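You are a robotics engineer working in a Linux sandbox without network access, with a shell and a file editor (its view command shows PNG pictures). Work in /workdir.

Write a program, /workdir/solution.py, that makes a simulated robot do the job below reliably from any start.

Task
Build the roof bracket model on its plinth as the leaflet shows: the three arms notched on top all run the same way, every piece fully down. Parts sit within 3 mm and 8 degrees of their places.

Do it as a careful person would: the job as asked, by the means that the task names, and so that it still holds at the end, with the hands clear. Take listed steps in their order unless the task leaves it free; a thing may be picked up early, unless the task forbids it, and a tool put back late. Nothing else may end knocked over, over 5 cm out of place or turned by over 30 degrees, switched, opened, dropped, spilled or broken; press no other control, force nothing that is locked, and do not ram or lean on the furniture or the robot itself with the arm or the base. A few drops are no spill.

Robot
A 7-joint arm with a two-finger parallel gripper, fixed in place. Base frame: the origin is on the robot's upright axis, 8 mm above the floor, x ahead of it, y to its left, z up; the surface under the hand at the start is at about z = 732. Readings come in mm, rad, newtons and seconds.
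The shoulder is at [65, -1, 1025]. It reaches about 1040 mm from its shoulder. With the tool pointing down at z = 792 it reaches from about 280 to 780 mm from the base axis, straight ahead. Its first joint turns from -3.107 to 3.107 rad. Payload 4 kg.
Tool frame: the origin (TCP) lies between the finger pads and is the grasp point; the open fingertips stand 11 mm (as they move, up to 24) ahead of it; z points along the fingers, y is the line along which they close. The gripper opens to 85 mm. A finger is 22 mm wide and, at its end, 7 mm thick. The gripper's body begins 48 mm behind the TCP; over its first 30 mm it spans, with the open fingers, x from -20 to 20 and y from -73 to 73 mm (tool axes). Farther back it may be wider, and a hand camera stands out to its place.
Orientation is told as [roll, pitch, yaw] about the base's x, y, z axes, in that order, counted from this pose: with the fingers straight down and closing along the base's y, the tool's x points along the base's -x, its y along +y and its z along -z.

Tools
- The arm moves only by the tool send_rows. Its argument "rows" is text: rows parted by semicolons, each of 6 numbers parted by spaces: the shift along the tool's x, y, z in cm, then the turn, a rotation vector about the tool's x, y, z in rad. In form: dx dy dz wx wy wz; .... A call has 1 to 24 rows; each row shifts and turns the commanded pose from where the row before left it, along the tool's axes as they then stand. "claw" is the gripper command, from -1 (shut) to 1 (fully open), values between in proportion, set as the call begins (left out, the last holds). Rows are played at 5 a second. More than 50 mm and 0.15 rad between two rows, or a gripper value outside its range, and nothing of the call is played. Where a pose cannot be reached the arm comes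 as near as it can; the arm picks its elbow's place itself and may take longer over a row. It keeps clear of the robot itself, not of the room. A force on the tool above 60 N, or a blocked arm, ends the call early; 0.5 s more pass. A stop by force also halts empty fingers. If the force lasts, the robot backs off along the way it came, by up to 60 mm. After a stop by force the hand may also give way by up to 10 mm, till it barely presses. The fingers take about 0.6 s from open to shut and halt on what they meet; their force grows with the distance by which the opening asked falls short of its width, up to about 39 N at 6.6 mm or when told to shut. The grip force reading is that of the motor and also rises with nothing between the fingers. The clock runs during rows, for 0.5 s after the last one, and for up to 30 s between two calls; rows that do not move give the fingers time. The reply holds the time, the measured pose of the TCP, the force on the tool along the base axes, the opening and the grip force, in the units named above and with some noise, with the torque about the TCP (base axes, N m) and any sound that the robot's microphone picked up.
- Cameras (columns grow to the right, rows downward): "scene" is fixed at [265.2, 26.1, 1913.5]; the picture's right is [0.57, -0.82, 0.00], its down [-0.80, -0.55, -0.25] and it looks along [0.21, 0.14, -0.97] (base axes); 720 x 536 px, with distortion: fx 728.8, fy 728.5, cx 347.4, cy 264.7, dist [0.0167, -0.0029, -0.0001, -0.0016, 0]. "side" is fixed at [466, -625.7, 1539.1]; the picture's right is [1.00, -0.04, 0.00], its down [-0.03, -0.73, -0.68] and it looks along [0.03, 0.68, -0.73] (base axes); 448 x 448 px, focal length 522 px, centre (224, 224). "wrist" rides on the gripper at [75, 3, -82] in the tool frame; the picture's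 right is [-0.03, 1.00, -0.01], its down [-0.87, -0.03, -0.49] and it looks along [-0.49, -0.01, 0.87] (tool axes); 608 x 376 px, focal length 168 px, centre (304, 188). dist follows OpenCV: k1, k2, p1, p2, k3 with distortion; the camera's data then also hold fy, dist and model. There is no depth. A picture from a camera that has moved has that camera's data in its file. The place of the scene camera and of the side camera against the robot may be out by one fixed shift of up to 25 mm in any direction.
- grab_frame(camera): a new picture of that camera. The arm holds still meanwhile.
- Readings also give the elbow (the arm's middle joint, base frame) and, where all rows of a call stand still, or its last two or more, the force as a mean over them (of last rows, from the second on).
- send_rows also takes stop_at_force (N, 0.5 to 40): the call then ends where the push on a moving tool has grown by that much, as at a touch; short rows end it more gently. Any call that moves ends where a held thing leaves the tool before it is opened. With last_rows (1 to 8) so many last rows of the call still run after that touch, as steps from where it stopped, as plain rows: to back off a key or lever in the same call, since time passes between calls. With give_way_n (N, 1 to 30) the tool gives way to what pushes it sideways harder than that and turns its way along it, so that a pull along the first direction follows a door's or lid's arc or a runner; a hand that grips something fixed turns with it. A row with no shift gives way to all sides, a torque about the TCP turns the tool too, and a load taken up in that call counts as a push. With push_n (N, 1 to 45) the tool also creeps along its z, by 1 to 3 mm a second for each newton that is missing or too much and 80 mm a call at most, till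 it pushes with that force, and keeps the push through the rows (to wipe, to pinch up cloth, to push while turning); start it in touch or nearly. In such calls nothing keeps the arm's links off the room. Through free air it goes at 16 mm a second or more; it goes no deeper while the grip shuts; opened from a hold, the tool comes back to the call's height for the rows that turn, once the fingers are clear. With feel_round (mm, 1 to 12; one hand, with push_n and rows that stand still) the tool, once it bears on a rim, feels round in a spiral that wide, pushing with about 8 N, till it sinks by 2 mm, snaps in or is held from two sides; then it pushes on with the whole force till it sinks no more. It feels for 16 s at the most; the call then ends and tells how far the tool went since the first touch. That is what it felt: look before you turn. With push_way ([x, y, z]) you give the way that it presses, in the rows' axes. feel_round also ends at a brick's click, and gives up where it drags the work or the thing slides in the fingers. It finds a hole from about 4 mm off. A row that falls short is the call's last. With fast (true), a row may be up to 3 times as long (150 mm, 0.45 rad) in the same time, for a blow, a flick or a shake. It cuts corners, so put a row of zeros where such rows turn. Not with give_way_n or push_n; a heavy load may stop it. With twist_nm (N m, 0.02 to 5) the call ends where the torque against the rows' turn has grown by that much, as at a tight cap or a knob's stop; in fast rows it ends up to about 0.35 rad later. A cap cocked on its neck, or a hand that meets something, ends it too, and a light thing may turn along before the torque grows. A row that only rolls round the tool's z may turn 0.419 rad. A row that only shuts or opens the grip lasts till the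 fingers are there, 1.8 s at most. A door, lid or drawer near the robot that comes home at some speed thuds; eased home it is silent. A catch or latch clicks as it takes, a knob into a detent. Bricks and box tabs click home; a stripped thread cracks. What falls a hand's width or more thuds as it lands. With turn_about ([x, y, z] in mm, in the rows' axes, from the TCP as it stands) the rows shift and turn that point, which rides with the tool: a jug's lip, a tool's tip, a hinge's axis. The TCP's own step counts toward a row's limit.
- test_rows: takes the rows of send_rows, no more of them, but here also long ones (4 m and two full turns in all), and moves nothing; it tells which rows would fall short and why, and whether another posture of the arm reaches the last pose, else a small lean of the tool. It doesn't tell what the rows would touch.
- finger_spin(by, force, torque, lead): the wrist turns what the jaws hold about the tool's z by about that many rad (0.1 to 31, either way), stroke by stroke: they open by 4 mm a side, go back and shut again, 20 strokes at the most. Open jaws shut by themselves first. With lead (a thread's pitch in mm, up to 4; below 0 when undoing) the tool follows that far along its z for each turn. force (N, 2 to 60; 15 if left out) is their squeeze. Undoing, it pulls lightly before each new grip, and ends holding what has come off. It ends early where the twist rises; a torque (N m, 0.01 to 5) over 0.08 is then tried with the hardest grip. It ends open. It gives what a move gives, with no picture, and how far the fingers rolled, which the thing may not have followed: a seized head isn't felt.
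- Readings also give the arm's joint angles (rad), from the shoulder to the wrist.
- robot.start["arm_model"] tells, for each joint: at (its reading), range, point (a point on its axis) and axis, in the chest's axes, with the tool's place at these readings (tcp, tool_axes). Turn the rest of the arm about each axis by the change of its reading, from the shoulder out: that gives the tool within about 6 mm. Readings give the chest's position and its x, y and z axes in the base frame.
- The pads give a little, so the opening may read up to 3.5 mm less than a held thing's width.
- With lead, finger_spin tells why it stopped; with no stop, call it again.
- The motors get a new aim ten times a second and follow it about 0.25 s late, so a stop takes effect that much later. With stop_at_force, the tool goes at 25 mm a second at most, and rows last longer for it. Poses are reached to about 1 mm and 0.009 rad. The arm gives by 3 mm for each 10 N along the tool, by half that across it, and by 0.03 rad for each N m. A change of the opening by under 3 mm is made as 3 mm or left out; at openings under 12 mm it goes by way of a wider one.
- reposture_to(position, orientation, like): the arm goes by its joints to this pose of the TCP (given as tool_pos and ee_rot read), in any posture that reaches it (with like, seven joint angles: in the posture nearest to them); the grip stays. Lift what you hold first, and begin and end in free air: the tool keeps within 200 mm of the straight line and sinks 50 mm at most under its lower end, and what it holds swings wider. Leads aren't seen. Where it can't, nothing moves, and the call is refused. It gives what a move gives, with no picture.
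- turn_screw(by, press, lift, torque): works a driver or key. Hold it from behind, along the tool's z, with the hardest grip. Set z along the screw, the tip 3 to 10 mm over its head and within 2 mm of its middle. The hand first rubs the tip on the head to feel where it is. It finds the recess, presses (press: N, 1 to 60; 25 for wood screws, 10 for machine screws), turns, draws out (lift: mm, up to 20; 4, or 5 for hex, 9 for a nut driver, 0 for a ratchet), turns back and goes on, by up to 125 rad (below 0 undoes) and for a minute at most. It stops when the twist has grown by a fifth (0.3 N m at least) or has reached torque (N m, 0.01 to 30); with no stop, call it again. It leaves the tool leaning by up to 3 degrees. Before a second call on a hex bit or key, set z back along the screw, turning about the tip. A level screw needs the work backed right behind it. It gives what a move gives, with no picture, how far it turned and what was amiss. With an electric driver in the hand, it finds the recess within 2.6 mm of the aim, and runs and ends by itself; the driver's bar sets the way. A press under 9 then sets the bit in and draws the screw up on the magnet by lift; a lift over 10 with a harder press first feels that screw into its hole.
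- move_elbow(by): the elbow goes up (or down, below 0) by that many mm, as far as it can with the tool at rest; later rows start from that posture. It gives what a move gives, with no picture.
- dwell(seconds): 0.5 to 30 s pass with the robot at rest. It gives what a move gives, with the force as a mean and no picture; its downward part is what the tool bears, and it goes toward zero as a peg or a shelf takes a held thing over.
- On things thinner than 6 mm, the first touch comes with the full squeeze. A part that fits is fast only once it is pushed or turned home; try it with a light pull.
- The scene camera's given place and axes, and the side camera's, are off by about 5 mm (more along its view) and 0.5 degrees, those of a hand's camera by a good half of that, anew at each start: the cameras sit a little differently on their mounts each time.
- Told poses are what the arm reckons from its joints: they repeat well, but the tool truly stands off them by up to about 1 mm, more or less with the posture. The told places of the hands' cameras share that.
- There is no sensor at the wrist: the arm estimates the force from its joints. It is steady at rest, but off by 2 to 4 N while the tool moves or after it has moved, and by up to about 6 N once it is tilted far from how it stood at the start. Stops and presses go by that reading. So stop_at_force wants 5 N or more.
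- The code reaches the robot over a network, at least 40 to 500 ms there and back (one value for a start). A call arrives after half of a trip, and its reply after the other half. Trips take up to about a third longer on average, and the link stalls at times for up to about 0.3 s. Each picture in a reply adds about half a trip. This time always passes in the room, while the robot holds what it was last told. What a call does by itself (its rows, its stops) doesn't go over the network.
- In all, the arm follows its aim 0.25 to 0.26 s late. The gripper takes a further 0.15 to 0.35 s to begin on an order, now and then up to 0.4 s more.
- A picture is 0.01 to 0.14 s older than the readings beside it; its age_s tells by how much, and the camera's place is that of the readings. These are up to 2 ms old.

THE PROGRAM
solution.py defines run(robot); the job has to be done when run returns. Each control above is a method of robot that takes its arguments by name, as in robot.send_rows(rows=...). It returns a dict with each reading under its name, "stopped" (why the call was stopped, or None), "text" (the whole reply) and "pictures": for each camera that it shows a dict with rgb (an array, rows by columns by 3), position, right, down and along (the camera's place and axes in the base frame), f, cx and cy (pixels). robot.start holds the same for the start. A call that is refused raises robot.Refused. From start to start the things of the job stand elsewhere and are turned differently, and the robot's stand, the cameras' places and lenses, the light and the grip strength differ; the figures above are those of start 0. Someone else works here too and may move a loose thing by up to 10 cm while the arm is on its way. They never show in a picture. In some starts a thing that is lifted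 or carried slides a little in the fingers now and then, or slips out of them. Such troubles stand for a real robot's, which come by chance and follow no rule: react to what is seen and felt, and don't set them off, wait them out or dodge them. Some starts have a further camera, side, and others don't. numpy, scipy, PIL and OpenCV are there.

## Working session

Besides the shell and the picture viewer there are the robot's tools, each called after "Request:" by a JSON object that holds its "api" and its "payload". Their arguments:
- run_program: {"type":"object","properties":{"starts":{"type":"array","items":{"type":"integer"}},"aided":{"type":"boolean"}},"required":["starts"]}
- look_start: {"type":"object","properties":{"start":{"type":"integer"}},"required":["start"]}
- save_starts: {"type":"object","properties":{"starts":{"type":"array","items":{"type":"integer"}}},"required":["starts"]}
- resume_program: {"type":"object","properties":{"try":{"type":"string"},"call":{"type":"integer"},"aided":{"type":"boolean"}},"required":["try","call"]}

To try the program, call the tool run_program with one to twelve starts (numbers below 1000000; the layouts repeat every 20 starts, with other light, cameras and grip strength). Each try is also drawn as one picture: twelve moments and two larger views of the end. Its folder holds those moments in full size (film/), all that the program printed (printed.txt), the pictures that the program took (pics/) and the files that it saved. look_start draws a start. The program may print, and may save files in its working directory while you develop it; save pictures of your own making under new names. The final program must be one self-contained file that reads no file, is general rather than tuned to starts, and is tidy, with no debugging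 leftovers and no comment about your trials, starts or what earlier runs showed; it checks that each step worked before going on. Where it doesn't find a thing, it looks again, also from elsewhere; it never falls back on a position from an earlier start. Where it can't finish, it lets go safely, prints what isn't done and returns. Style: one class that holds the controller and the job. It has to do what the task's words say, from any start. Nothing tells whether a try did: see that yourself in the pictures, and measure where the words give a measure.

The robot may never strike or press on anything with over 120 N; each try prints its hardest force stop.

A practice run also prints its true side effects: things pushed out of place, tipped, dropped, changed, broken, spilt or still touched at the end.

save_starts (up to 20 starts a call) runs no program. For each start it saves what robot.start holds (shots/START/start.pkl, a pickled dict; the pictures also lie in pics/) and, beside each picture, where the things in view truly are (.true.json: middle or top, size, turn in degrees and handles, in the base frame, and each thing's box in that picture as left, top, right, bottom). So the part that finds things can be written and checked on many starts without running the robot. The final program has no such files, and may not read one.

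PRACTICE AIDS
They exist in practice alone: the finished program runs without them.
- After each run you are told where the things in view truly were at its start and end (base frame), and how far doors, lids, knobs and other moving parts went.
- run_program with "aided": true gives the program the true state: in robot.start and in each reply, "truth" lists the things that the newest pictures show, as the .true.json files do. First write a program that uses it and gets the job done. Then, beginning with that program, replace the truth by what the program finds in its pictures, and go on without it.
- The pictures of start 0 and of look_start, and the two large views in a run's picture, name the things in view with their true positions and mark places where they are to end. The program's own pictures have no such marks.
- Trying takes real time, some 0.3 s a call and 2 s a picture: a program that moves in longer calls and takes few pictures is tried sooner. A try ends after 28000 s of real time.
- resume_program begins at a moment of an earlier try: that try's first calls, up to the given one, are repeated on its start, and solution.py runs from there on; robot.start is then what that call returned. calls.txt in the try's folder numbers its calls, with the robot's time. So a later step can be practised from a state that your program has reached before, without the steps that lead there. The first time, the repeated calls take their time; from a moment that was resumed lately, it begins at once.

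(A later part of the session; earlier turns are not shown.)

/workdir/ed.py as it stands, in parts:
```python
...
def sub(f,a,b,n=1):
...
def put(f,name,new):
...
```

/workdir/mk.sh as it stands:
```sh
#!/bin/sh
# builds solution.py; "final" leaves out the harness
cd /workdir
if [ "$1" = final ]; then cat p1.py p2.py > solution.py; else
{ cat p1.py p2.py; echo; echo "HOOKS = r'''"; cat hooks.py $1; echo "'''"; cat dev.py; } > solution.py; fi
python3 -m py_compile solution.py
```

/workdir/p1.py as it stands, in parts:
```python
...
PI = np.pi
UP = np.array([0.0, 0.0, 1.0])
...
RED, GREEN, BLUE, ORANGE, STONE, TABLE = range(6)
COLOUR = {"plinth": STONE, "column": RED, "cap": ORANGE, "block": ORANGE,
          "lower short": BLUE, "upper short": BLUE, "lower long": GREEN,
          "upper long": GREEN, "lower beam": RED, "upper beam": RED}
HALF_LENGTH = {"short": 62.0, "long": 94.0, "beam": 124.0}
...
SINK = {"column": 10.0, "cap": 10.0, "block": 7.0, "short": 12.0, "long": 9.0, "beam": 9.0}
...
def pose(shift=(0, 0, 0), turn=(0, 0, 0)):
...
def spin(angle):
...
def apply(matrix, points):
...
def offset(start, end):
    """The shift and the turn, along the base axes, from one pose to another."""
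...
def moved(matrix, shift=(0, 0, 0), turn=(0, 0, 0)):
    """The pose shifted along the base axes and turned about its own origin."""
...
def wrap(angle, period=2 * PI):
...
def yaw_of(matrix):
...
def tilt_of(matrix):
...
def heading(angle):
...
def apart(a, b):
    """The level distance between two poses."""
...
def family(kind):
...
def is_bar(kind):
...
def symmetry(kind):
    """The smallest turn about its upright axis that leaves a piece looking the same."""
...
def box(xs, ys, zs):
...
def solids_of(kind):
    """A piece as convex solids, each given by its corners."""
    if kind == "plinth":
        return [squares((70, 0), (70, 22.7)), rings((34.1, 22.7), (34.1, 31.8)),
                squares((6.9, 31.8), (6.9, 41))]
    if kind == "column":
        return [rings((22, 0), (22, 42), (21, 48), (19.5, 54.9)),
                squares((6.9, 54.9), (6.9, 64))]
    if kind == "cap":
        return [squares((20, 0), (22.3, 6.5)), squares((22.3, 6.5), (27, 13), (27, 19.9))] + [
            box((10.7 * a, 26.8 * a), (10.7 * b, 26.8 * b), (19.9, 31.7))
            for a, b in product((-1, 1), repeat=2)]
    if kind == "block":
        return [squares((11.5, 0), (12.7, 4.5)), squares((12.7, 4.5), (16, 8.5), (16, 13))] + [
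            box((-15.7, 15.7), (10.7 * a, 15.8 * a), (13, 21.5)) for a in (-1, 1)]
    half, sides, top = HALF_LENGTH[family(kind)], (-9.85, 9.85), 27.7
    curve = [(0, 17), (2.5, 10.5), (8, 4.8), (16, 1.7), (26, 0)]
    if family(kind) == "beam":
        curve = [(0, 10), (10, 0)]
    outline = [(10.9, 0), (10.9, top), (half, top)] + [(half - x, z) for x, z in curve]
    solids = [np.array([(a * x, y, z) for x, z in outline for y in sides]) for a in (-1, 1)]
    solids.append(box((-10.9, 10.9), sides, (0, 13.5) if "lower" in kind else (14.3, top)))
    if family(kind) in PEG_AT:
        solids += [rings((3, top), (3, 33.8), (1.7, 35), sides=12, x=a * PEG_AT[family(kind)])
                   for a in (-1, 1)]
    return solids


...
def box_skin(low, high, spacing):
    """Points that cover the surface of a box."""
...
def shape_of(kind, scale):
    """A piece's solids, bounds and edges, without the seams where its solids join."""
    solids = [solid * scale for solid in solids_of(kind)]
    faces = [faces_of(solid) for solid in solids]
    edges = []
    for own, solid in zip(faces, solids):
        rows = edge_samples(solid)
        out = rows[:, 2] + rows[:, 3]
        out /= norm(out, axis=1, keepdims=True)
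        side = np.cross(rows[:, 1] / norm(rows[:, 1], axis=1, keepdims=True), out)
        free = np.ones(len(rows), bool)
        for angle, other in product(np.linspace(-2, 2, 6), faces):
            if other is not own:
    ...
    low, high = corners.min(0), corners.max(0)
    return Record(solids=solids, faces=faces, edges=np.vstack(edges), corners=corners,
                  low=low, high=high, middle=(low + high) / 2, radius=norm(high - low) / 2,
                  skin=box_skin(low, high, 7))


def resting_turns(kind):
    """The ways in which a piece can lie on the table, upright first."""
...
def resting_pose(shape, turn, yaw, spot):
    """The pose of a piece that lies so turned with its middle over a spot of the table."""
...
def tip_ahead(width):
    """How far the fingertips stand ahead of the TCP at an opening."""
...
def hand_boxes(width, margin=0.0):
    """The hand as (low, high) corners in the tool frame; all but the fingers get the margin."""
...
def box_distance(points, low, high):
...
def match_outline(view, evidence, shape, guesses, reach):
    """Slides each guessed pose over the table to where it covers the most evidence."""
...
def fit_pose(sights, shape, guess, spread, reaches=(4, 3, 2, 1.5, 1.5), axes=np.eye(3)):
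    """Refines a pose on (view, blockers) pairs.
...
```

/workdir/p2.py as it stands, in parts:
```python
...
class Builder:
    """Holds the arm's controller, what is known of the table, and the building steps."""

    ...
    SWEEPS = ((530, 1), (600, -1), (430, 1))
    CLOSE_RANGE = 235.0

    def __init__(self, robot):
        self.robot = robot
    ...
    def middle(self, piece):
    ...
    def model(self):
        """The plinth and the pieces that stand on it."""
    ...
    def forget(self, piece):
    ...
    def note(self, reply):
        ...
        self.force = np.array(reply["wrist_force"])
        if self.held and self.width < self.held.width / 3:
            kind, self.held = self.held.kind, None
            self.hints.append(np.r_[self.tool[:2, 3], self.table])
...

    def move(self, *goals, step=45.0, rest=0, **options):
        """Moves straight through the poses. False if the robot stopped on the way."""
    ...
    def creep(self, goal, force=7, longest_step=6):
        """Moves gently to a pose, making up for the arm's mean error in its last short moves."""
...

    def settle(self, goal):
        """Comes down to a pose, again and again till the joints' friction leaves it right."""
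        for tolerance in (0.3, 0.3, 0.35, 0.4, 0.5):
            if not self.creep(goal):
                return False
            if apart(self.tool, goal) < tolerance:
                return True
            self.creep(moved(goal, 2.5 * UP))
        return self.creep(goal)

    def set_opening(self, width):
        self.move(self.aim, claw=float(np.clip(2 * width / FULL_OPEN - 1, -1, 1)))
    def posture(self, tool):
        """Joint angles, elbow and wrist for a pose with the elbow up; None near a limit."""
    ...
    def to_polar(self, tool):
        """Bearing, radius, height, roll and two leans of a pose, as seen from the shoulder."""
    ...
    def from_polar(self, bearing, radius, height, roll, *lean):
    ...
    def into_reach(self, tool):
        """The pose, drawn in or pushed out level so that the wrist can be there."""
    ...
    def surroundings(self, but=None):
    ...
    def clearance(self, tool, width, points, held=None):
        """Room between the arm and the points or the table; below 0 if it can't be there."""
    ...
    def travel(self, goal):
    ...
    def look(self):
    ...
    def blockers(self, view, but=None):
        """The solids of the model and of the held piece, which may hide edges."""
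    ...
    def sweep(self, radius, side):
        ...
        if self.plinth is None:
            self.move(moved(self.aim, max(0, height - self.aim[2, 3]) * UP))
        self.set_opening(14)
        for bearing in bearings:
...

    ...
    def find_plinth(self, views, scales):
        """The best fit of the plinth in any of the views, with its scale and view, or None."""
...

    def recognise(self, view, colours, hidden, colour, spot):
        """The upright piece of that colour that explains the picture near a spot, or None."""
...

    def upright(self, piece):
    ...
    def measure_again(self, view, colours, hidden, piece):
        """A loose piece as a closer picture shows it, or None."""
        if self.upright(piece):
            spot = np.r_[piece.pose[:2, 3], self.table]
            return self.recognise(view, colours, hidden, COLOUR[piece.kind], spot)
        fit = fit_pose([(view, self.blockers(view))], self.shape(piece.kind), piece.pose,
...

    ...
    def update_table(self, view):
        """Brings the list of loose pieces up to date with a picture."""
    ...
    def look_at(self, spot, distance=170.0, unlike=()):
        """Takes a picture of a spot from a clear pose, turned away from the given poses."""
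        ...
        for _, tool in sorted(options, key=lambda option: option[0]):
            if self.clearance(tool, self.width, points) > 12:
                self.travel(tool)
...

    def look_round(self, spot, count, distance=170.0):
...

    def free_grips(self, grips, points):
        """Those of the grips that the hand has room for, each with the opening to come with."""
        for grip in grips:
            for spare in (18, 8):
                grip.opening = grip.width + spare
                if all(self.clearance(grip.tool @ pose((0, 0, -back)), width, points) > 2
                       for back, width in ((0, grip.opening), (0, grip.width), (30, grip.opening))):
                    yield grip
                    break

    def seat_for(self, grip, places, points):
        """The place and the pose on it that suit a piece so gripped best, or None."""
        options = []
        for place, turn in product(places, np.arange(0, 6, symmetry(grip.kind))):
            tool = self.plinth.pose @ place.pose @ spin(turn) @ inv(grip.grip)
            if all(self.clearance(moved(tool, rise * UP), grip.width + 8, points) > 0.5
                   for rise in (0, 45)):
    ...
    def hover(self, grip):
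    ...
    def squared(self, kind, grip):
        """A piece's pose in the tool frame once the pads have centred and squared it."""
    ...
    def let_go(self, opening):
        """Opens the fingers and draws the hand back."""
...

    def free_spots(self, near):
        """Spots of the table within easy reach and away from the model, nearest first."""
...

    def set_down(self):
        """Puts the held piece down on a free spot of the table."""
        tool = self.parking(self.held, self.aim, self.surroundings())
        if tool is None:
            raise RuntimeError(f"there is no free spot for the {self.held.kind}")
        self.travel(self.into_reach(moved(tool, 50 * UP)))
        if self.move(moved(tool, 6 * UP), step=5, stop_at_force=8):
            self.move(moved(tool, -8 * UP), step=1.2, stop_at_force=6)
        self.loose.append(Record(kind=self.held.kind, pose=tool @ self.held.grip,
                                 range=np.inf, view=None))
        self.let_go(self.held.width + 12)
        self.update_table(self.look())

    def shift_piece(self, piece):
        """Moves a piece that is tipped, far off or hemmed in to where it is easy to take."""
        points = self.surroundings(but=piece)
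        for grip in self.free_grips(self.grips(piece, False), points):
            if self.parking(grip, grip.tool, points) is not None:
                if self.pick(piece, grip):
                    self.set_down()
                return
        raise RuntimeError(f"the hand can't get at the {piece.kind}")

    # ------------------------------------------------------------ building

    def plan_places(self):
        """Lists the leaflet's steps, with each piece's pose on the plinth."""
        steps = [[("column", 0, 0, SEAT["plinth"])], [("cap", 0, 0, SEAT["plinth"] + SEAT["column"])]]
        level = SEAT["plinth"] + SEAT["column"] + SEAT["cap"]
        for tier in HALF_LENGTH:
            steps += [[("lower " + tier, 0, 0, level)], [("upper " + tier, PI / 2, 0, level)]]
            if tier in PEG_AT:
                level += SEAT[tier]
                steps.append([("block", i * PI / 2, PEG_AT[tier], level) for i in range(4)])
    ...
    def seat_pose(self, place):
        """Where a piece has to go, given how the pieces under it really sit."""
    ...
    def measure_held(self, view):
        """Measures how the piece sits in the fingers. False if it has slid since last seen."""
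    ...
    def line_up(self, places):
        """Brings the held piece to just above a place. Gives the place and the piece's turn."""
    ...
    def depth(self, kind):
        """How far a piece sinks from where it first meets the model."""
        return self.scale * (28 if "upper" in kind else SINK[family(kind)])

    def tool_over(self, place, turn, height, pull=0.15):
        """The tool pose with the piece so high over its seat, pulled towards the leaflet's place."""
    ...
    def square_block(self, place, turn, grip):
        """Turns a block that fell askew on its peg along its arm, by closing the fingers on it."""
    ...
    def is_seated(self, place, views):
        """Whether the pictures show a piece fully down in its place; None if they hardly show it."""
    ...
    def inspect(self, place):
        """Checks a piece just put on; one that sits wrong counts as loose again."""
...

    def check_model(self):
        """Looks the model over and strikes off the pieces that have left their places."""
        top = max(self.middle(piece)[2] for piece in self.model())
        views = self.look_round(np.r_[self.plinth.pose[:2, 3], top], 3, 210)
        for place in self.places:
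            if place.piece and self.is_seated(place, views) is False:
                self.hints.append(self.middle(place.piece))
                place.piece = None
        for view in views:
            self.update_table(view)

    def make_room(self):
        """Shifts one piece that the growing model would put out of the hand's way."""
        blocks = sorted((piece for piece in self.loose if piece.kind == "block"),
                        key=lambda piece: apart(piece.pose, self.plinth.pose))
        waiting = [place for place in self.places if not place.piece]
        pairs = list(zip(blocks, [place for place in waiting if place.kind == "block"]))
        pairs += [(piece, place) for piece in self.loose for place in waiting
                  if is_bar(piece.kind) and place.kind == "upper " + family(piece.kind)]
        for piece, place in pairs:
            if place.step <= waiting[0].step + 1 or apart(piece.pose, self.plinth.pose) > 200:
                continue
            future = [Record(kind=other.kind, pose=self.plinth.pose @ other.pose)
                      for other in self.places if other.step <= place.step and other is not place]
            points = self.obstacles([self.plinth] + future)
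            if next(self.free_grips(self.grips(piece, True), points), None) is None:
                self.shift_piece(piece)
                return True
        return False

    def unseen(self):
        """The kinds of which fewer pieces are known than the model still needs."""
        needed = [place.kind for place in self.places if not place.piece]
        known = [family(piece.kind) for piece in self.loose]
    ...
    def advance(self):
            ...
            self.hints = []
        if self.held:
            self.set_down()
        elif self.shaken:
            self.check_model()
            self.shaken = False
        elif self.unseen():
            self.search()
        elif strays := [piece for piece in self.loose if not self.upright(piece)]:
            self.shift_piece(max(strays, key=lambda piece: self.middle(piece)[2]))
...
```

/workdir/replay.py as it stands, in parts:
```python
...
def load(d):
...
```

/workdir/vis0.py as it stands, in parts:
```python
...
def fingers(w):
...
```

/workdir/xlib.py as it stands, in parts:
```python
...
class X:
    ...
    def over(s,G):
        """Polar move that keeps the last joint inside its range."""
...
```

```bash
cd /workdir; python3 - <<'E'
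from t2 import *
for s in range(20):
    b=Builder(Record(start=pickle.load(open(f'shots/{s}/start.pkl','rb'))));print(s,b.to_polar(b.tool).round(2)[:4].tolist(),b.joints[[2,4,6]].round(1).tolist(),end=' | ')
print(b.robot.start['arm_model']['range'],b.robot.start['text'][-300:])
E
grep -n -B22 "does not go down" runs/015_start3/log.txt | cut -c1-170; grep -E "check_model|fallen|!!|SLID|SQUARED" runs/015_start3/log.txt | cut -c1-170 | head -20
```

```text
0 [1.31, 441.17, 981.4, 1.83] [-0.0, 0.0, 1.8] | 1 [-0.15, 423.68, 1092.6, -3.0] [0.6, -0.2, -2.8] | 2 [-0.28, 485.45, 1007.2, -2.86] [0.7, -0.3, -2.6] | 3 [0.4, 403.71, 1035.9, 2.74] [-0.6, 0.2, 2.6] | 4 [1.33, 442.07, 1012.0, 1.81] [-0.1, 0.0, 1.8] | 5 [1.42, 446.49, 994.0, 1.72] [-0.1, 0.0, 1.7] | 6 [0.83, 417.36, 1030.3, 2.31] [-0.0, 0.0, 2.3] | 7 [1.1, 390.78, 1001.8, 2.04] [-0.0, 0.0, 2.0] | 8 [1.19, 440.84, 1011.9, 1.96] [-0.0, 0.0, 2.0] | 9 [-0.24, 460.65, 1033.7, -2.9] [0.8, -0.3, -2.6] | 10 [1.62, 453.27, 1065.8, 1.52] [0.0, -0.0, 1.5] | 11 [0.16, 400.61, 1068.6, 2.98] [-1.1, 0.4, 2.6] | 12 [0.62, 409.96, 1103.0, 2.52] [-0.4, 0.1, 2.4] | 13 [-0.56, 414.32, 1099.8, -2.58] [0.5, -0.1, -2.5] | 14 [0.5, 517.41, 1004.0, 2.64] [-0.4, 0.2, 2.5] | 15 [1.61, 458.33, 1050.2, 1.53] [0.1, -0.0, 1.6] | 16 [1.2, 419.97, 1028.6, 1.94] [-0.0, 0.0, 1.9] | 17 [1.64, 452.1, 999.0, 1.5] [0.0, 0.0, 1.5] | 18 [1.39, 445.86, 1022.8, 1.75] [-0.1, 0.0, 1.7] | 19 [0.7, 376.25, 1029.9, 2.44] [-0.2, 0.0, 2.4] | [[-3.05433, 3.05433], [-2.19911, 2.19911], [-3.05433, 3.05433], [0.03491, 2.53073], [-3.05433, 3.05433], [-2.04204, 2.04204], [-3.05433, 3.05433]] 0, 0.0]
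wrist_force: [0.0, 0.0, 0.0]
wrist_torque: [0.0, 0.0, 0.0]
grip_width: 85.2
grasp_force: 0.2
joint angles: [0.511, 0.195, -0.229, 1.698, 0.045, 1.251, 2.391]
elbow: [133.2, 35.0, 1437.8]
chest position: [0.0, 0.1, 1024.7]
chest axes: [[1.0, 0.0001, 0.0], [-0.0001, 1.0, 0.0], [0.0, 0.0, 1.0]]
28-[49 94s]   bearers [0.40 -0.04 -0.18 | -0.00 0.00 0.06]
29-[61 113s]  settled True 15 [-0.10 -0.51 -0.93 | 0.02 0.12 -0.04]
30-[63 118s]  STOP stopped in row 11: the force on the tool changed by as much as was ask [541.2, 25.7, 829.2] [-0.2, 0.7, 1.1]
31-[63 118s]  at release [0.28 0.23 34.74 | 0.03 -0.06 0.04] [-0.2, 0.7, 1.1] T[model colum [0.4, -0.2, -0.8] y0.9 t0]
32-[67 122s]  inspected [-0.01 0.65 0.15 | -0.00 -0.00 -0.59] nominal z 34.21 T[model colum [0.0, 0.1, -1.2] y0.3 t0]
33-[67 122s] pick cap(689.9,14.5,749.4 y48.6 t0.0) cap(685.9,18.1,776.9 y48.6 t180.0)
34-[75 136s] picked w 58.1 exp 57.74 grip [0.55 5.35 -0.86 | 0.01 -0.06 -0.00] q3 -0.46
35-[75 136s] put_on list1
36-[75 136s]  line_up list1
37-[77 139s]   held [-1.05 0.15 -0.34 | -0.02 0.25 -0.01] T[large cap b [-0.7, 0.4, -0.6] y-0.1 t0]
38-[77 139s]   bearers [0.38 -0.21 -0.60 | -0.00 0.00 0.07]
39-[81 145s]   held [-0.19 -0.02 -0.17 | -0.00 0.14 0.02] T[large cap b [-0.3, -0.4, 0.1] y-0.0 t0]
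40-[81 145s]   bearers [-0.16 -0.07 -0.35 | -0.00 0.00 -0.22]
41-[93 164s]  settled True 15 [0.33 0.16 0.07 | -0.02 -0.44 -0.01]
42-[94 166s]  STOP stopped in row 5: the force on the tool changed by as much as was aske [541.7, 25.7, 879.7] [-0.4, 1.3, -2.1]
43-[95 168s]  line_up list1
44-[97 169s]   held [-0.08 -0.09 -0.07 | -0.01 0.12 -0.01] T[large cap b [-1.0, 0.4, -0.6] y-0.0 t0]
45-[97 169s]   bearers [-0.17 -0.00 -0.32 | -0.00 -0.00 -0.04]
46-[101 176s]   held [-0.07 0.04 -0.03 | -0.01 0.10 0.00] T[large cap b [-0.7, -0.4, -0.4] y0.0 t1]
47-[101 176s]   bearers [-0.13 0.01 -0.22 | -0.00 -0.00 -0.11]
48-[105 182s]  settled True 7 [0.05 0.06 0.27 | -0.15 0.14 -0.12]
49-[106 184s]  STOP stopped in row 5: the force on the tool changed by as much as was aske [541.7, 25.8, 879.4] [-1.3, 0.7, -1.1]
50:[107 186s]  !! put_on the cap does not go down
[107 186s]  !! put_on the cap does not go down
[114 199s] check_model
[160 280s]  !! pick the fingers did not close on the lower short
[160 280s] check_model
[497 851s]  !! pick there is no clear way for the hand
[497 851s] check_model
[509 876s]  fallen lower short [540.71, 26.48, 883.26] ('lower short(609.2,55.3,887.9 y-160.2 t17.7)', np.float64(0.56), 'T[small beari [20.9, 10.2, -0.3] y4.8 t0]')
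[509 876s]  !! shift_piece the hand can't get at the lower short
[509 876s] check_model
[515 889s]  !! shift_piece the hand can't get at the lower short
[515 889s] check_model
[521 903s]  !! shift_piece the hand can't get at the lower short
```

```bash
cd /workdir && grep -n -B8 -A24 "put_on the upper short slipped" runs/015_start4/log.txt | cut -c1-170; grep -c SLID runs/015_start4/log.txt
```

```text
56-[115 183s]  at release [0.13 -0.47 101.64 | -0.24 -0.01 0.30] [-2.9, 2.9, 2.4] T[lower short [-0.9, 0.0, -0.9] y-0.6 t0]
57-[119 187s]  inspected [1.06 -1.06 0.01 | 0.00 -0.00 0.56] nominal z 101.22 T[lower short [0.3, -0.1, -0.3] y-0.3 t0]
58-[119 187s] pick upper short(311.4,139.3,737.8 y93.8 t0.0) upper short(309.7,163.9,776.1 y93.8 t180.0)
59-[127 201s] picked w 9.6 exp 18.92 grip [-0.56 -0.00 -0.26 | -0.00 0.29 -0.00] q3 -0.34
60-[127 201s] put_on list1
61-[127 201s]  line_up list1
62-[128 201s]   STOP stopped in row 1: the held thing left the tool; the commanded pose is  [309.8, 164.3, 826.7] [-1.5, 2.2, -0.6]
63-[128 201s]   !! line_up the upper short slipped out of the fingers
64:[128 201s]  !! put_on the upper short slipped out of the fingers
65-[128 201s] check_model
66-[128 201s]  look_at [419.8 259.3 855.7] 210 list0
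67-[130 203s]  look_at [419.8 259.3 855.7] 210 list1
68-[132 207s]  look_at [419.8 259.3 855.7] 210 list2
69-[134 210s] search
70-[134 210s]  look_at [381.5 158.1 757.8] 190 list0
71-[136 214s]  look_at [381.5 158.1 757.8] 190 list1
72-[138 218s]  look_at [381.5 158.1 757.8] 190 list2
73-[140 224s] search
74-[147 238s] pick upper short(373.9,167.5,737.8 y116.8 t0.0) upper short(385.0,145.5,776.1 y-63.2 t180.0)
75-[153 252s] not picked
76-[153 252s] search
77-[161 269s] pick upper short(373.7,167.7,737.8 y116.8 t0.0) upper short(384.7,145.8,776.1 y-63.2 t180.0)
78-[167 283s] not picked
79-[167 283s] search
80-[175 300s] pick upper short(373.2,168.3,737.8 y116.4 t0.0) upper short(384.2,146.2,776.1 y-63.6 t180.0)
81-[181 313s] not picked
82-[181 313s] search
83-[187 327s] pick upper short(373.2,167.7,737.8 y116.4 t0.0) upper short(384.2,145.7,776.1 y-63.6 t180.0)
84-[191 338s] not picked
85-[191 338s] search
86-[199 355s] pick upper short(373.4,167.7,737.8 y116.6 t0.0) upper short(384.4,145.7,776.1 y-63.4 t180.0)
87-[205 368s] not picked
88-[205 368s] search
1
```

```bash
cd /workdir && python3 calls.py 015_start4 125 130; python3 calls.py 015_start3 82 95; python3 calls.py 015_start3 154 158; python3 ov.py 015_start4 3 1.5 crop=120,40,490,280 136 138 153; cp v/a.png v/b.png;  python3 ov.py 015_start3 3 1.5 crop=120,40,490,280 81 499 501; python3 m.py a 1 1 v/b.png v/a.png
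```

```text
125 send_ 6 {'stop_at_force': 9} 197.9 [309.9, 164.3, 776.3] [-3.6, 0.5, 1.5] 36.8  []
126 send_ 1 {'claw': -1.0} 199.3 [310.0, 164.4, 776.5] [-3.6, 0.3, 2.0] 19.2  [('upper short', 311, 139, 755, 93, 0)]
127 send_ 3 {} 200.6 [309.7, 164.4, 826.4] [-1.7, 2.0, -0.3] 9.6  [('upper short', 342, 156, 756, 98, 153)]
128 send_ 9 {} 201.3 [309.8, 164.3, 826.7] [-1.5, 2.2, -0.6] 0.0 stopped in row 1: the held thi [('upper short', 377, 157, 748, 116, 90)]
129 send_ 6 {} 203.3 [417.8, 247.8, 973.0] [-1.7, 1.5, 1.0] 0.0  []
130 grab_ 1 {}      []
82 send_ 3 {'stop_at_force': 7} 147.3 [542.3, 25.7, 885.5] [-0.2, 1.0, -2.1] 58.1  [('large cap b', 542, 26, 874, -165, 0)]
83 send_ 3 {'stop_at_force': 7} 148.8 [542.4, 25.7, 883.0] [-0.6, -0.9, -3.0] 58.1  [('large cap b', 543, 26, 871, -165, 0)]
84 send_ 3 {'stop_at_force': 7} 150.3 [542.6, 25.8, 885.3] [-0.7, -0.2, -1.3] 58.1  [('large cap b', 543, 26, 874, -165, 0)]
85 send_ 3 {'stop_at_force': 7} 151.9 [542.3, 25.7, 882.4] [0.1, 0.5, -0.8] 58.1  [('large cap b', 542, 26, 871, -165, 0)]
86 send_ 3 {'stop_at_force': 7} 153.3 [542.3, 26.0, 885.0] [-0.1, 2.3, -3.0] 58.1  [('large cap b', 542, 26, 874, -165, 0)]
87 send_ 3 {'stop_at_force': 7} 154.8 [542.3, 25.8, 882.2] [0.5, -0.2, -2.6] 58.1  [('large cap b', 542, 26, 871, -165, 0)]
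88 send_ 3 {'stop_at_force': 7} 156.3 [542.4, 25.8, 885.4] [-1.2, 0.9, -1.5] 58.1  [('large cap b', 542, 26, 874, -165, 0)]
89 send_ 3 {'stop_at_force': 7} 157.8 [542.1, 26.0, 882.6] [0.7, 0.2, -1.9] 58.1  [('large cap b', 542, 26, 871, -165, 0)]
90 send_ 3 {'stop_at_force': 7} 159.3 [542.3, 26.0, 886.0] [-1.5, 0.5, -0.2] 58.1  [('large cap b', 542, 26, 875, -165, 0)]
91 send_ 3 {'stop_at_force': 7} 160.7 [541.4, 25.4, 882.4] [-2.5, 0.7, -0.3] 58.1  [('large cap b', 541, 25, 871, -165, 0)]
92 send_ 3 {'stop_at_force': 7} 162.2 [542.2, 25.8, 885.2] [-1.1, 1.5, -1.0] 58.1  [('large cap b', 542, 26, 874, -165, 0)]
93 send_ 3 {'stop_at_force': 7} 163.7 [542.1, 25.7, 882.6] [-1.3, 0.4, -1.5] 58.1  [('large cap b', 542, 26, 871, -165, 0)]
94 send_ 5 {'stop_at_force': 6} 165.8 [541.7, 25.7, 879.7] [-0.4, 1.3, -2.1] 58.1 stopped in row 5: the force on [('model colum', 542, 26, 819, 14, 0), ('large cap b', 542, 26, 868, -165, 0)]
95 send_ 6 {} 167.9 [542.1, 25.4, 900.4] [-2.0, 2.4, -0.9] 58.1  [('large cap b', 542, 25, 889, -165, 0)]
154 send_ 1 {} 270.3 [678.8, 224.9, 823.3] [-0.6, 1.8, -0.3] 39.2  [('lower short', 684, 122, 768, -87, 0)]
155 send_ 6 {'stop_at_force': 9} 273.1 [678.2, 225.0, 797.5] [0.1, 1.3, 0.5] 38.9  []
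156 send_ 6 {'stop_at_force': 9} 275.2 [678.0, 225.0, 789.5] [0.6, 2.1, 0.4] 38.9  []
157 send_ 1 {'claw': -1.0} 276.7 [678.2, 225.1, 790.0] [0.6, 2.1, 0.5] 0.0  []
158 send_ 1 {'claw': -0.07} 278.2 [678.1, 225.1, 790.0] [0.6, 2.1, 0.5] 40.0  []
```

View /workdir/v/a.png

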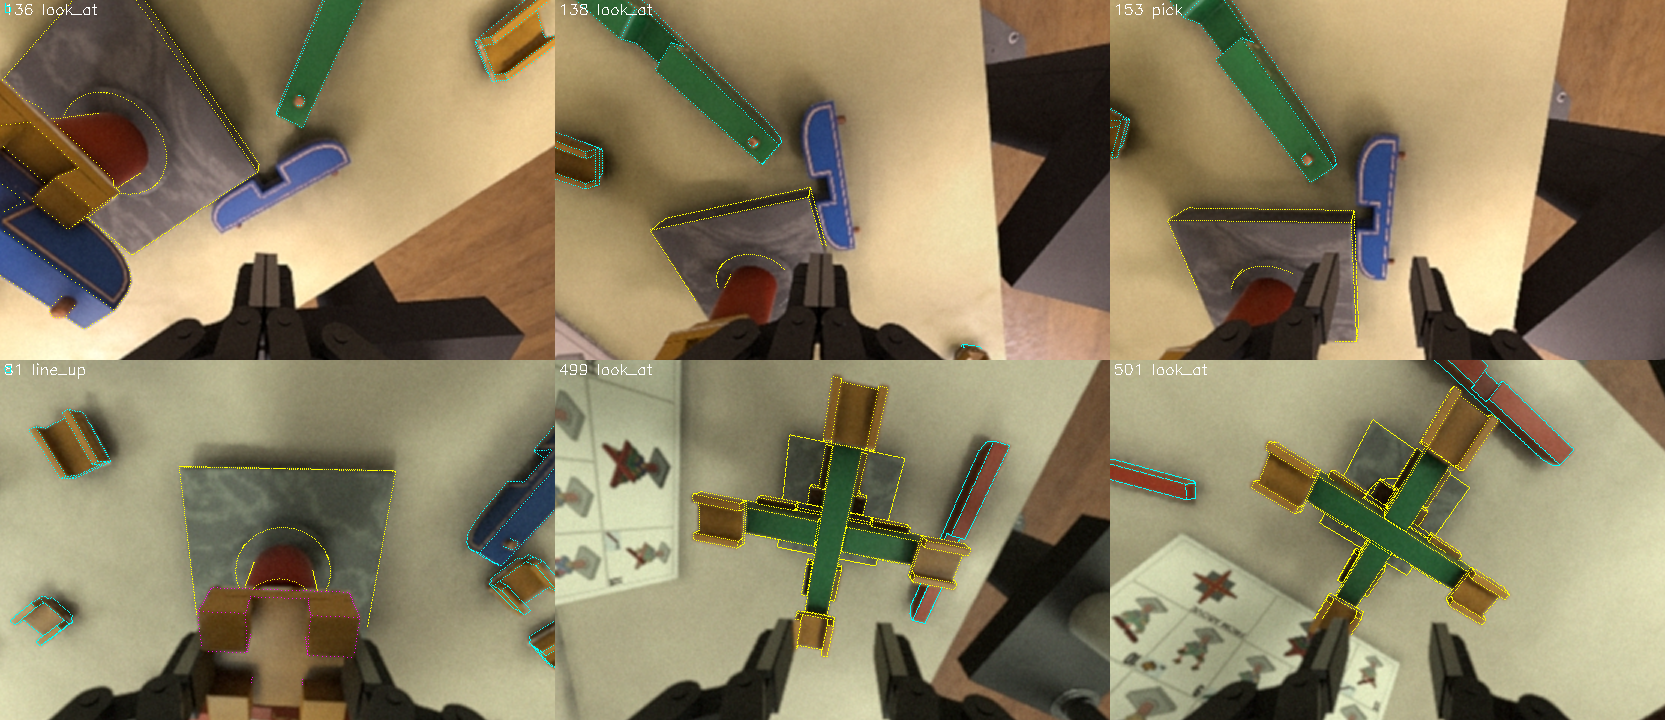

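```bash
cd /workdir
python3 - <<'E'
from ed import *
f='p2.py'
sub('p1.py','''    return Record(solids=solids, faces=faces, edges=np.vstack(edges), corners=corners,
                  low=low, high=high, middle=(low + high) / 2, radius=norm(high - low) / 2,
                  skin=box_skin(low, high, 7))''','''    skin = np.vstack([box_skin(part.min(0), part.max(0), 7)
                      for part in (solids if kind == "plinth" else [corners])])
    return Record(solids=solids, faces=faces, edges=np.vstack(edges), corners=corners, skin=skin,
                  low=low, high=high, middle=(low + high) / 2, radius=norm(high - low) / 2)''')
sub('p1.py','''    if kind == "plinth":
        return [(0, 0, 0)]
    rolls''','''    rolls''')
sub(f,'''        if self.held and self.width < self.held.width / 3:
''','''        if self.held and (self.width < self.held.width - 4 or "left the tool" in reply["text"]):
''')
put(f,'settle','''
    def settle(self, goal):
        """Comes down to a pose, anew from another side while the joints' friction leaves it off."""
        for attempt, tolerance in enumerate((0.35, 0.4, 0.45, 0.55)):
            if not self.creep(goal):
                return False
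            if apart(self.tool, goal) < tolerance:
                return True
            self.creep(moved(goal, 4 * UP + 2 * heading(2.4 * attempt)))
        return self.creep(goal)
''')
put(f,'route','''
    def way_through(self, stops, height):
        """Poses round the base through four stops, rising to a height between the middle two."""
        corners = [self.to_polar(stops[i]) for i in (0, 1, 1, 2, 2, 3)]
        for corner in corners[2:4]:
            corner[2] = max(corner[2], height)
        for a, b in zip(corners, corners[1:]):
            change = b - a
            length = norm(change[:3] * (max(a[1], b[1]), 1, 1))
            turn = abs(change[0] + change[3]) + norm(change[4:])
            count = int(np.ceil(max(length / 30, turn / 0.13)))
            for i in range(count):
                yield self.into_reach(self.from_polar(*(a + change * (i + 1) / count)))

    def route(self, start, goal, width, held, points):
        """The lowest way that keeps clear of the points, if need be out from under the model."""
        ends = [self.clearance(self.into_reach(end), width, points, held) for end in (start, goal)]
        enough, best, most = min([15] + [end for end in ends if end > 0]) - 1, None, 0
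        centre = self.plinth.pose if self.plinth else start
        for reaches in sorted(product((0, 70, 140), repeat=2), key=sum):
            outs = [moved(end, reach * heading(np.arctan2(*offset(centre, end)[1::-1])))
                    for end, reach in zip((start, goal), reaches)]
            for height in np.arange(min(start[2, 3], goal[2, 3]), self.table + 450, 30):
                way, room = [], 99
                for tool in self.way_through([start, *outs, goal], height):
                    way.append(tool)
                    room = min(room, self.clearance(tool, width, points, held))
                    if room <= most:
                        break
                else:
                    best, most = way[:-1] + [goal], room
                    if most >= enough:
                        return best
        return best
''')
sub(f,'''            self.move(moved(self.aim, max(0, height - self.aim[2, 3]) * UP))
''','''            unwind = np.clip(self.joints[6], -1.6, 1.6) - self.joints[6]
            self.move(moved(self.aim, max(0, height - self.aim[2, 3]) * UP, unwind * UP))
''')
put(f,'recognise','''
    def outline_guesses(self, view, evidence, kind, spot, turns):
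        """The likeliest poses that cover a spot, for a piece that lies turned in one of these ways."""
        shape, guesses = self.shape(kind), []
        for turn in turns:
            period = symmetry(kind) if norm(turn) in (0, PI) else 2 * PI
            count = int(period / min(0.27, 8 / shape.radius)) + 1
            poses = [resting_pose(shape, turn, period * i / count, spot) for i in range(count)]
            matches = match_outline(view, evidence, shape, poses, 10 + shape.radius / 2)
            covers = np.array([match.cover for match in matches])
            peaks = (covers >= np.roll(covers, 1)) & (covers >= np.roll(covers, -1))
            peaks |= kind == "column" and not any(turn)
            for match in [matches[i] for i in np.argsort(-covers) if peaks[i]][:9]:
                near = apply(inv(match.pose), [spot + 10 * UP])
                if match.fill > 0.2 and box_distance(near, shape.low, shape.high) < 25:
                    guesses.append(Record(**vars(match), kind=kind, tipped=any(turn)))
        most = max([guess.cover for guess in guesses], default=0)
        return [guess for guess in guesses if guess.cover > (0.8 if guess.tipped else 0.6) * most]

    def recognise(self, view, colours, hidden, colour, spot):
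        """The piece of that colour that best explains the picture near a spot, or None."""
        evidence = (np.maximum(2 * colours[colour], 0.7 * colours[:STONE].max(0)) - 1) * ~hidden
        sights, pieces = [(view, self.blockers(view))], []
        distance = norm(spot - view.camera[:3, 3])
        for kind in [kind for kind in COLOUR if COLOUR[kind] == colour]:
            turns = resting_turns(kind)[:None if distance < self.CLOSE_RANGE else 1]
            for guess in self.outline_guesses(view, evidence, kind, spot, turns):
                fit = fit_pose(sights, self.shape(kind), guess.pose,
                               (5, 5, 0.3, 0.002, 0.002, 0.3), (3, 2, 1.5, 1.5))
                if fit.support > 0.55:
                    pieces.append(Record(**vars(guess) | vars(fit), view=view, range=distance))
        most = max([piece.cover for piece in pieces], default=1)
        return max(pieces, default=None,
                   key=lambda piece: piece.support + 0.5 * piece.cover / most - 0.04 * piece.tipped)
''')
sub(f,'''        if self.upright(piece):
            spot = np.r_[piece.pose[:2, 3], self.table]
''','''        if piece.range:
            spot = np.r_[self.middle(piece)[:2], self.table]
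''')
sub(f,"if self.clearance(tool, self.width, points) > 12:","if self.clearance(tool, self.width, points, self.held) > 12:")
put(f,'grips','''
    def holds_on(self, piece, to_build):
        """Where the pads can take a piece: the axis they close along, its width there, the spot.

        Holds to build with keep the fingers off the slot or crossing that takes the piece.
        A tipped arm is held by its upper edge, so that it can be rolled out of the fingers.
        """
        if piece.kind == "column":
            return [(axis, 44, (0, 0, 30)) for axis in (0, 1)]
        if piece.kind == "cap":
            return [(0, 54, (0, -5, 16)), (0, 54, (0, 5, 16)), (1, 54, (-5, 0, 16)), (1, 54, (5, 0, 16))]
        if piece.kind == "block":
            ends = [] if to_build else [(0, 32, (0, -5, 13)), (0, 32, (0, 5, 13))]
            return [(1, 32, (0, 0, 14))] + ends
        if to_build:
            return [(1, 20, (x, 0, 23)) for x in (-26, 26)]
        spots = [x for x in (-26, 26, -55, 55, -90, 90) if abs(x) < HALF_LENGTH[family(piece.kind)] - 30]
        if tilt_of(piece.pose) < 0.8:
            return [(1, 20, (x, 0, 16)) for x in spots]
        edge = 11 * np.sign(piece.pose[2, 1])
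        return [(2, 28, (x, edge, 14)) for x in spots] + [(1, 20, (x, 0, -1)) for x in spots]

    def grips(self, piece, to_build):
        """Ways to grip a piece where it lies, easiest first."""
        pitches = np.arange(-3, 4) * 0.14 if to_build else np.arange(-10, 11) * PI / 28
        rolls = (0,) if to_build else np.arange(-4, 5) * 0.1
        options = []
        for (axis, width, spot), way in product(self.holds_on(piece, to_build), (-1, 1)):
            closing, width = way * piece.pose[:3, axis], width * self.scale
            if piece.kind == "column" and tilt_of(piece.pose) > 0.8:
                closing = way * heading(np.arctan2(piece.pose[0, 2], -piece.pose[1, 2]))
            if abs(closing[2]) > 0.6:
                continue
            across = heading(np.arctan2(closing[0], -closing[1]))
            above = pose(apply(piece.pose, np.array(spot) * self.scale))
            above[:3, :3] = np.c_[across, closing, np.cross(across, closing)]
            for pitch, roll in product(pitches, rolls):
                depth = 8 - 8 * min(abs(pitch), 0.5) - (width / 2 + 10) * abs(roll)
                tool = (above @ pose(turn=(0, pitch, 0)) @ pose(turn=(roll, 0, 0))
                        @ pose((0, 0, depth - tip_ahead(width))))
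                if arm := self.posture(tool):
                    cost = norm(spot[:2]) / 20 + 5 * abs(pitch) + 15 * abs(roll) + arm.strain
                    options.append(Record(kind=piece.kind, tool=tool, width=width, cost=cost,
                                          grip=inv(tool) @ piece.pose))
        return sorted(options, key=lambda option: option.cost)
''')
put(f,'free_grips','''
    def free_grips(self, grips, points):
        """Those of the grips that the hand has room for, each with the opening to come with."""
        for grip in grips:
            for spare in (18, 7):
                grip.opening = grip.width + spare
                stages = [(grip.tool, grip.opening, None), (grip.tool, grip.width, None),
                          (grip.tool @ pose((0, 0, -30)), grip.opening, None),
                          (self.hover(grip), grip.opening, None),
                          (moved(grip.tool, 25 * UP), grip.width, None),
                          (self.lifted(grip.tool), grip.width, grip)]
                if all(self.clearance(self.into_reach(tool), width, points, held) > 2
                       for tool, width, held in stages):
                    yield grip
                    break
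''')
put(f,'pick','''
    def lifted(self, tool):
        return self.into_reach(moved(tool, 50 * UP))

    def sight_from_above(self, piece, grip):
        """The piece and its pose as seen from over the grip, or None if it lies otherwise now."""
        self.set_opening(grip.opening)
        self.travel(self.hover(grip))
        view = self.look()
        self.update_table(view)
        for other, turn in product(self.loose, np.arange(0, 6, symmetry(piece.kind))):
            change = offset(piece.pose, other.pose @ spin(turn))
            if (other.view is view and other.kind == piece.kind
                    and norm(change[:3]) < 12 and norm(change[3:]) < 0.3):
                return other, other.pose @ spin(turn)
        self.forget(piece)
        self.hints.append(self.middle(piece))
        return None

    def pick(self, piece, grip):
        """Grips a piece, checks the hold and lifts it. False if it did not lie as expected."""
        sighting = self.sight_from_above(piece, grip)
        if sighting is None:
            return False
        piece, where = sighting
        tool = where @ inv(grip.grip)
        if self.clearance(tool, grip.opening, self.surroundings(but=piece)) < 0.5:
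            return False
        self.forget(piece)
        self.hints.append(self.middle(piece))
        if (self.creep(tool @ pose((0, 0, -32)), 12, 12) and self.creep(tool @ pose((0, 0, -6)), 9)
                and self.still_there(piece) and self.creep(tool, 9)):
            self.set_opening(grip.width - 7)
            if abs(self.width - grip.width) < 4:
                self.held = Record(kind=piece.kind, width=self.width,
                                   grip=self.squared(piece.kind, inv(self.tool) @ where))
                self.move(moved(self.aim, 12 * UP), step=4)
                self.move(self.lifted(tool), step=15)
                return True
            self.set_opening(grip.opening)
        self.move(tool @ pose((0, 0, -32)), self.hover(grip))
        self.update_table(self.look())
        return False

    def still_there(self, piece):
        view = self.look()
        fit = fit_pose([(view, self.blockers(view))], self.shape(piece.kind), piece.pose,
                       (1, 1, 0.5, 0.01, 0.01, 0.03))
        return fit.support > 0.45
''')
put(f,'parking','''
    def lies_for(self, kind, now):
        """The turns in which a piece so posed may be laid down, most upright first."""
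        tilt = tilt_of(now)
        turns = [turn for turn in resting_turns(kind) if norm(turn) < tilt + 0.2]
        if is_bar(kind) and tilt > 0.8:
            turns.append((round(tilt / (PI / 2)) * PI / 2 - self.ROLL_OVER, 0, 0))
        return sorted(turns, key=norm)

    def can_lay(self, grip, turn):
        """Whether the hand stays above the table when it lays a piece down so turned."""
        tool = resting_pose(self.shape(grip.kind), turn, 0, np.zeros(3)) @ inv(grip.grip)
        corners = np.vstack([box(*zip(*each)) for each in hand_boxes(grip.width + 5, 5)])
        return tool[2, 2] < -0.4 and apply(tool, corners)[:, 2].min() > 0.6

    def parking(self, grip, start, turn, points):
        """A tool pose that lays a piece so gripped down in the open, so turned, or None."""
        shape, low = self.shape(grip.kind), points[points[:, 2] < self.table + 40]
        twins = np.arange(0, 6, symmetry(grip.kind)) if any(turn) else [0]
        turns = [offset(np.eye(4), pose(turn=turn) @ spin(twin))[3:] for twin in twins]
        turns = [turn for turn in turns if self.can_lay(grip, turn)]
        for turn, spot in product(turns, self.free_spots(start[:3, 3], low) if turns else []):
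            options = []
            for yaw in np.arange(0, 2 * PI, PI / 8):
                where = resting_pose(shape, turn, yaw, spot)
                tool = where @ inv(grip.grip)
                outline = np.c_[apply(where, shape.corners)[:, :2], np.ones(len(shape.corners))]
                arm = self.posture(tool)
                if (arm and (outline @ self.table_outline.T).max() < 0
                        and box_distance(apply(inv(where), low), shape.low, shape.high) > 30):
                    options.append((arm.strain + norm(offset(start, tool)[3:]) / 5, tool))
            for _, tool in sorted(options, key=lambda option: option[0])[:4]:
                away = self.into_reach(tool @ pose((0, 0, -40)))
                if (min(self.clearance(end, grip.width + 5, points) for end in (tool, away)) > 0.5
                        and self.route(self.lifted(start), self.lifted(tool), grip.width, grip, points)):
                    return tool
        return None
''')
put(f,'free_spots','''
    def free_spots(self, near, taken):
        """Open spots of the table within easy reach and away from the model, nearest first."""
        spots = [np.r_[self.shoulder[:2], self.table] + radius * heading(bearing)
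                 for radius in range(360, 661, 30) for bearing in np.arange(-PI, PI, 30 / radius)]
        spots = [spot for spot in spots if norm(spot - self.plinth.pose[:3, 3]) > 205
                 and (self.table_outline @ np.r_[spot[:2], 1]).max() < -25
                 and norm(taken[:, :2] - spot[:2], axis=1).min() > 55]
        return sorted(spots, key=lambda spot: norm(spot - near))
''')
put(f,'set_down','''
    def set_down(self):
        """Puts the held piece down on a free spot of the table, as upright as the grip allows."""
        held, points = self.held, self.surroundings()
        start = moved(self.aim, -50 * UP)
        for turn in self.lies_for(held.kind, self.tool @ held.grip):
            tool = self.parking(held, start, turn, points)
            if tool is not None:
                break
        else:
            raise RuntimeError(f"there is no free spot for the {held.kind}")
        self.travel(self.lifted(tool))
        if self.creep(moved(tool, 5 * UP), 8):
            self.creep(moved(tool, -8 * UP), 6, 1)
        piece = Record(kind=held.kind, pose=tool @ held.grip, range=np.inf, view=None)
        self.hints.append(self.middle(piece))
        if turn in resting_turns(held.kind):
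            self.loose.append(piece)
            self.let_go(held.width + 10)
        else:
            self.roll_over(piece)
        self.update_table(self.look_at(self.middle(piece)))

    def roll_over(self, piece):
        """Lets go of an arm that stands on an edge and pushes it over with the upper finger."""
        back = heading(yaw_of(piece.pose) + PI / 2)
        back *= -np.sign(back @ self.tool[:3, 2])
        width, self.held = self.held.width, None
        self.set_opening(width + 3.5)
        self.creep(moved(self.aim, self.scale * (10 * back + 1.5 * UP)), 12, 1.5)
        self.creep(moved(self.aim, self.scale * (10 * back + 2.5 * UP)), 12, 1.5)
        self.let_go(width + 3.5)
''')
put(f,'shift_piece','''
    def shift_piece(self, piece):
        """Moves a piece that is tipped, far off or hemmed in to where it is easy to take."""
        points = self.surroundings(but=piece)
        grips = list(self.free_grips(self.grips(piece, False), points))
        for turn, grip in product(self.lies_for(piece.kind, piece.pose), grips):
            held = Record(kind=grip.kind, width=grip.width, grip=self.squared(grip.kind, grip.grip))
            if self.parking(held, grip.tool, turn, points) is not None:
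                if self.pick(piece, grip):
                    self.measure_held(self.look())
                    self.set_down()
                return
        raise RuntimeError(f"the hand can't get at the {piece.kind}")
''')
sub(f,"    CLOSE_RANGE = 235.0\n","    CLOSE_RANGE = 235.0\n    ROLL_OVER = 0.72\n")
put(f,'put_on','''
    def lower_home(self, place, turn):
        """Lowers the held piece onto its seat, feeling to each side if it catches.

        A block goes only halfway down its peg, since a push on an arm's end tips the model.
        """
        kind, depth = self.held.kind, self.depth(self.held.kind)
        if not self.creep(self.tool_over(place, turn, depth + 3)):
            return False
        if kind == "block":
            return (self.settle(self.tool_over(place, turn, depth + 0.3))
                    and self.creep(self.tool_over(place, turn, depth / 2 + 0.8), 5))
        for shift in ((0, 0, 0), (0.7, 0, 0), (-0.7, 0, 0), (0, 0.7, 0), (0, -0.7, 0)):
            shift = spin(yaw_of(self.tool))[:3, :3] @ shift
            entry = self.scale * SINK[family(kind)] - 4.5
            self.creep(moved(self.tool_over(place, turn, depth + 1), shift))
            if self.creep(moved(self.tool_over(place, turn, entry), shift), 8, 1.2):
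                self.creep(self.tool_over(place, turn, -4, pull=0.8), 7, 1)
            if self.tool[2, 3] < self.tool_over(place, turn, 2.5)[2, 3]:
                return True
            self.move(moved(self.aim, 2 * UP), step=1)
        return False

    def put_on(self, places):
        """Lines the held piece up, lowers it home, lets go and checks how it sits."""
        held = self.held
        for _ in range(2):
            place, turn = self.line_up(places)
            if self.lower_home(place, turn):
                break
            self.move(moved(self.aim, (self.depth(held.kind) + 10) * UP), step=4)
        else:
            raise RuntimeError(f"the {held.kind} does not go down")
        place.piece = Record(kind=held.kind, pose=self.seat_pose(place))
        self.let_go(held.width + 9)
        self.inspect(place)
        if held.kind == "block":
            self.square_block(place, turn, held)
''')
sub(f,'(28 if "upper" in kind else SINK','(14 if "upper" in kind else SINK')
put(f,'check_model','''
    def check_model(self):
        """Looks the model over from the top down and strikes off pieces that left their places."""
        top = max(self.middle(piece)[2] for piece in self.model())
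        views = self.look_round(np.r_[self.plinth.pose[:2, 3], top], 3, 220)
        self.follow_plinth(views)
        for step in sorted({place.step for place in self.places if place.piece}, reverse=True):
            layer = [place for place in self.places if place.step == step]
            for place in layer:
                if place.piece and self.is_seated(place, views) is False:
                    self.hints.append(self.middle(place.piece))
                    place.piece = None
            if any(place.piece for place in layer) and not layer[0].kind.startswith("lower"):
                break
        for view in views:
            self.update_table(view)

    def follow_plinth(self, views):
        """Finds the plinth anew, and with it the model, if it has been moved."""
        sights = [(view, self.blockers(view, but=self.plinth)) for view in views]
        shape, spread = self.shape("plinth"), (3, 3, 0.1, 1e-4, 1e-4, 0.05)
        fit = fit_pose(sights, shape, self.plinth.pose, spread)
        if fit.support < 0.5:
            found = self.find_plinth(views, [round(self.scale, 4)])
            if found is None:
                raise RuntimeError("the plinth is not where it was")
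            fit = fit_pose(sights, shape, moved(found.pose, (self.table - found.pose[2, 3]) * UP), spread)
        turn = yaw_of(fit.pose) - yaw_of(self.plinth.pose)
        change = fit.pose @ spin(wrap(turn, PI / 2) - turn) @ inv(self.plinth.pose)
        if apart(fit.pose, self.plinth.pose) > 2 or abs(wrap(turn, PI / 2)) > 0.02:
            for piece in self.model():
                piece.pose = change @ piece.pose
''')
sub(f,'''        if self.held:
            self.set_down()
        elif self.shaken:
            self.check_model()
            self.shaken = False
''','''        if self.shaken:
            self.shaken = False
            self.check_model()
        elif self.held:
            self.set_down()
''')
E
./mk.sh
```

```text
(no output)
```

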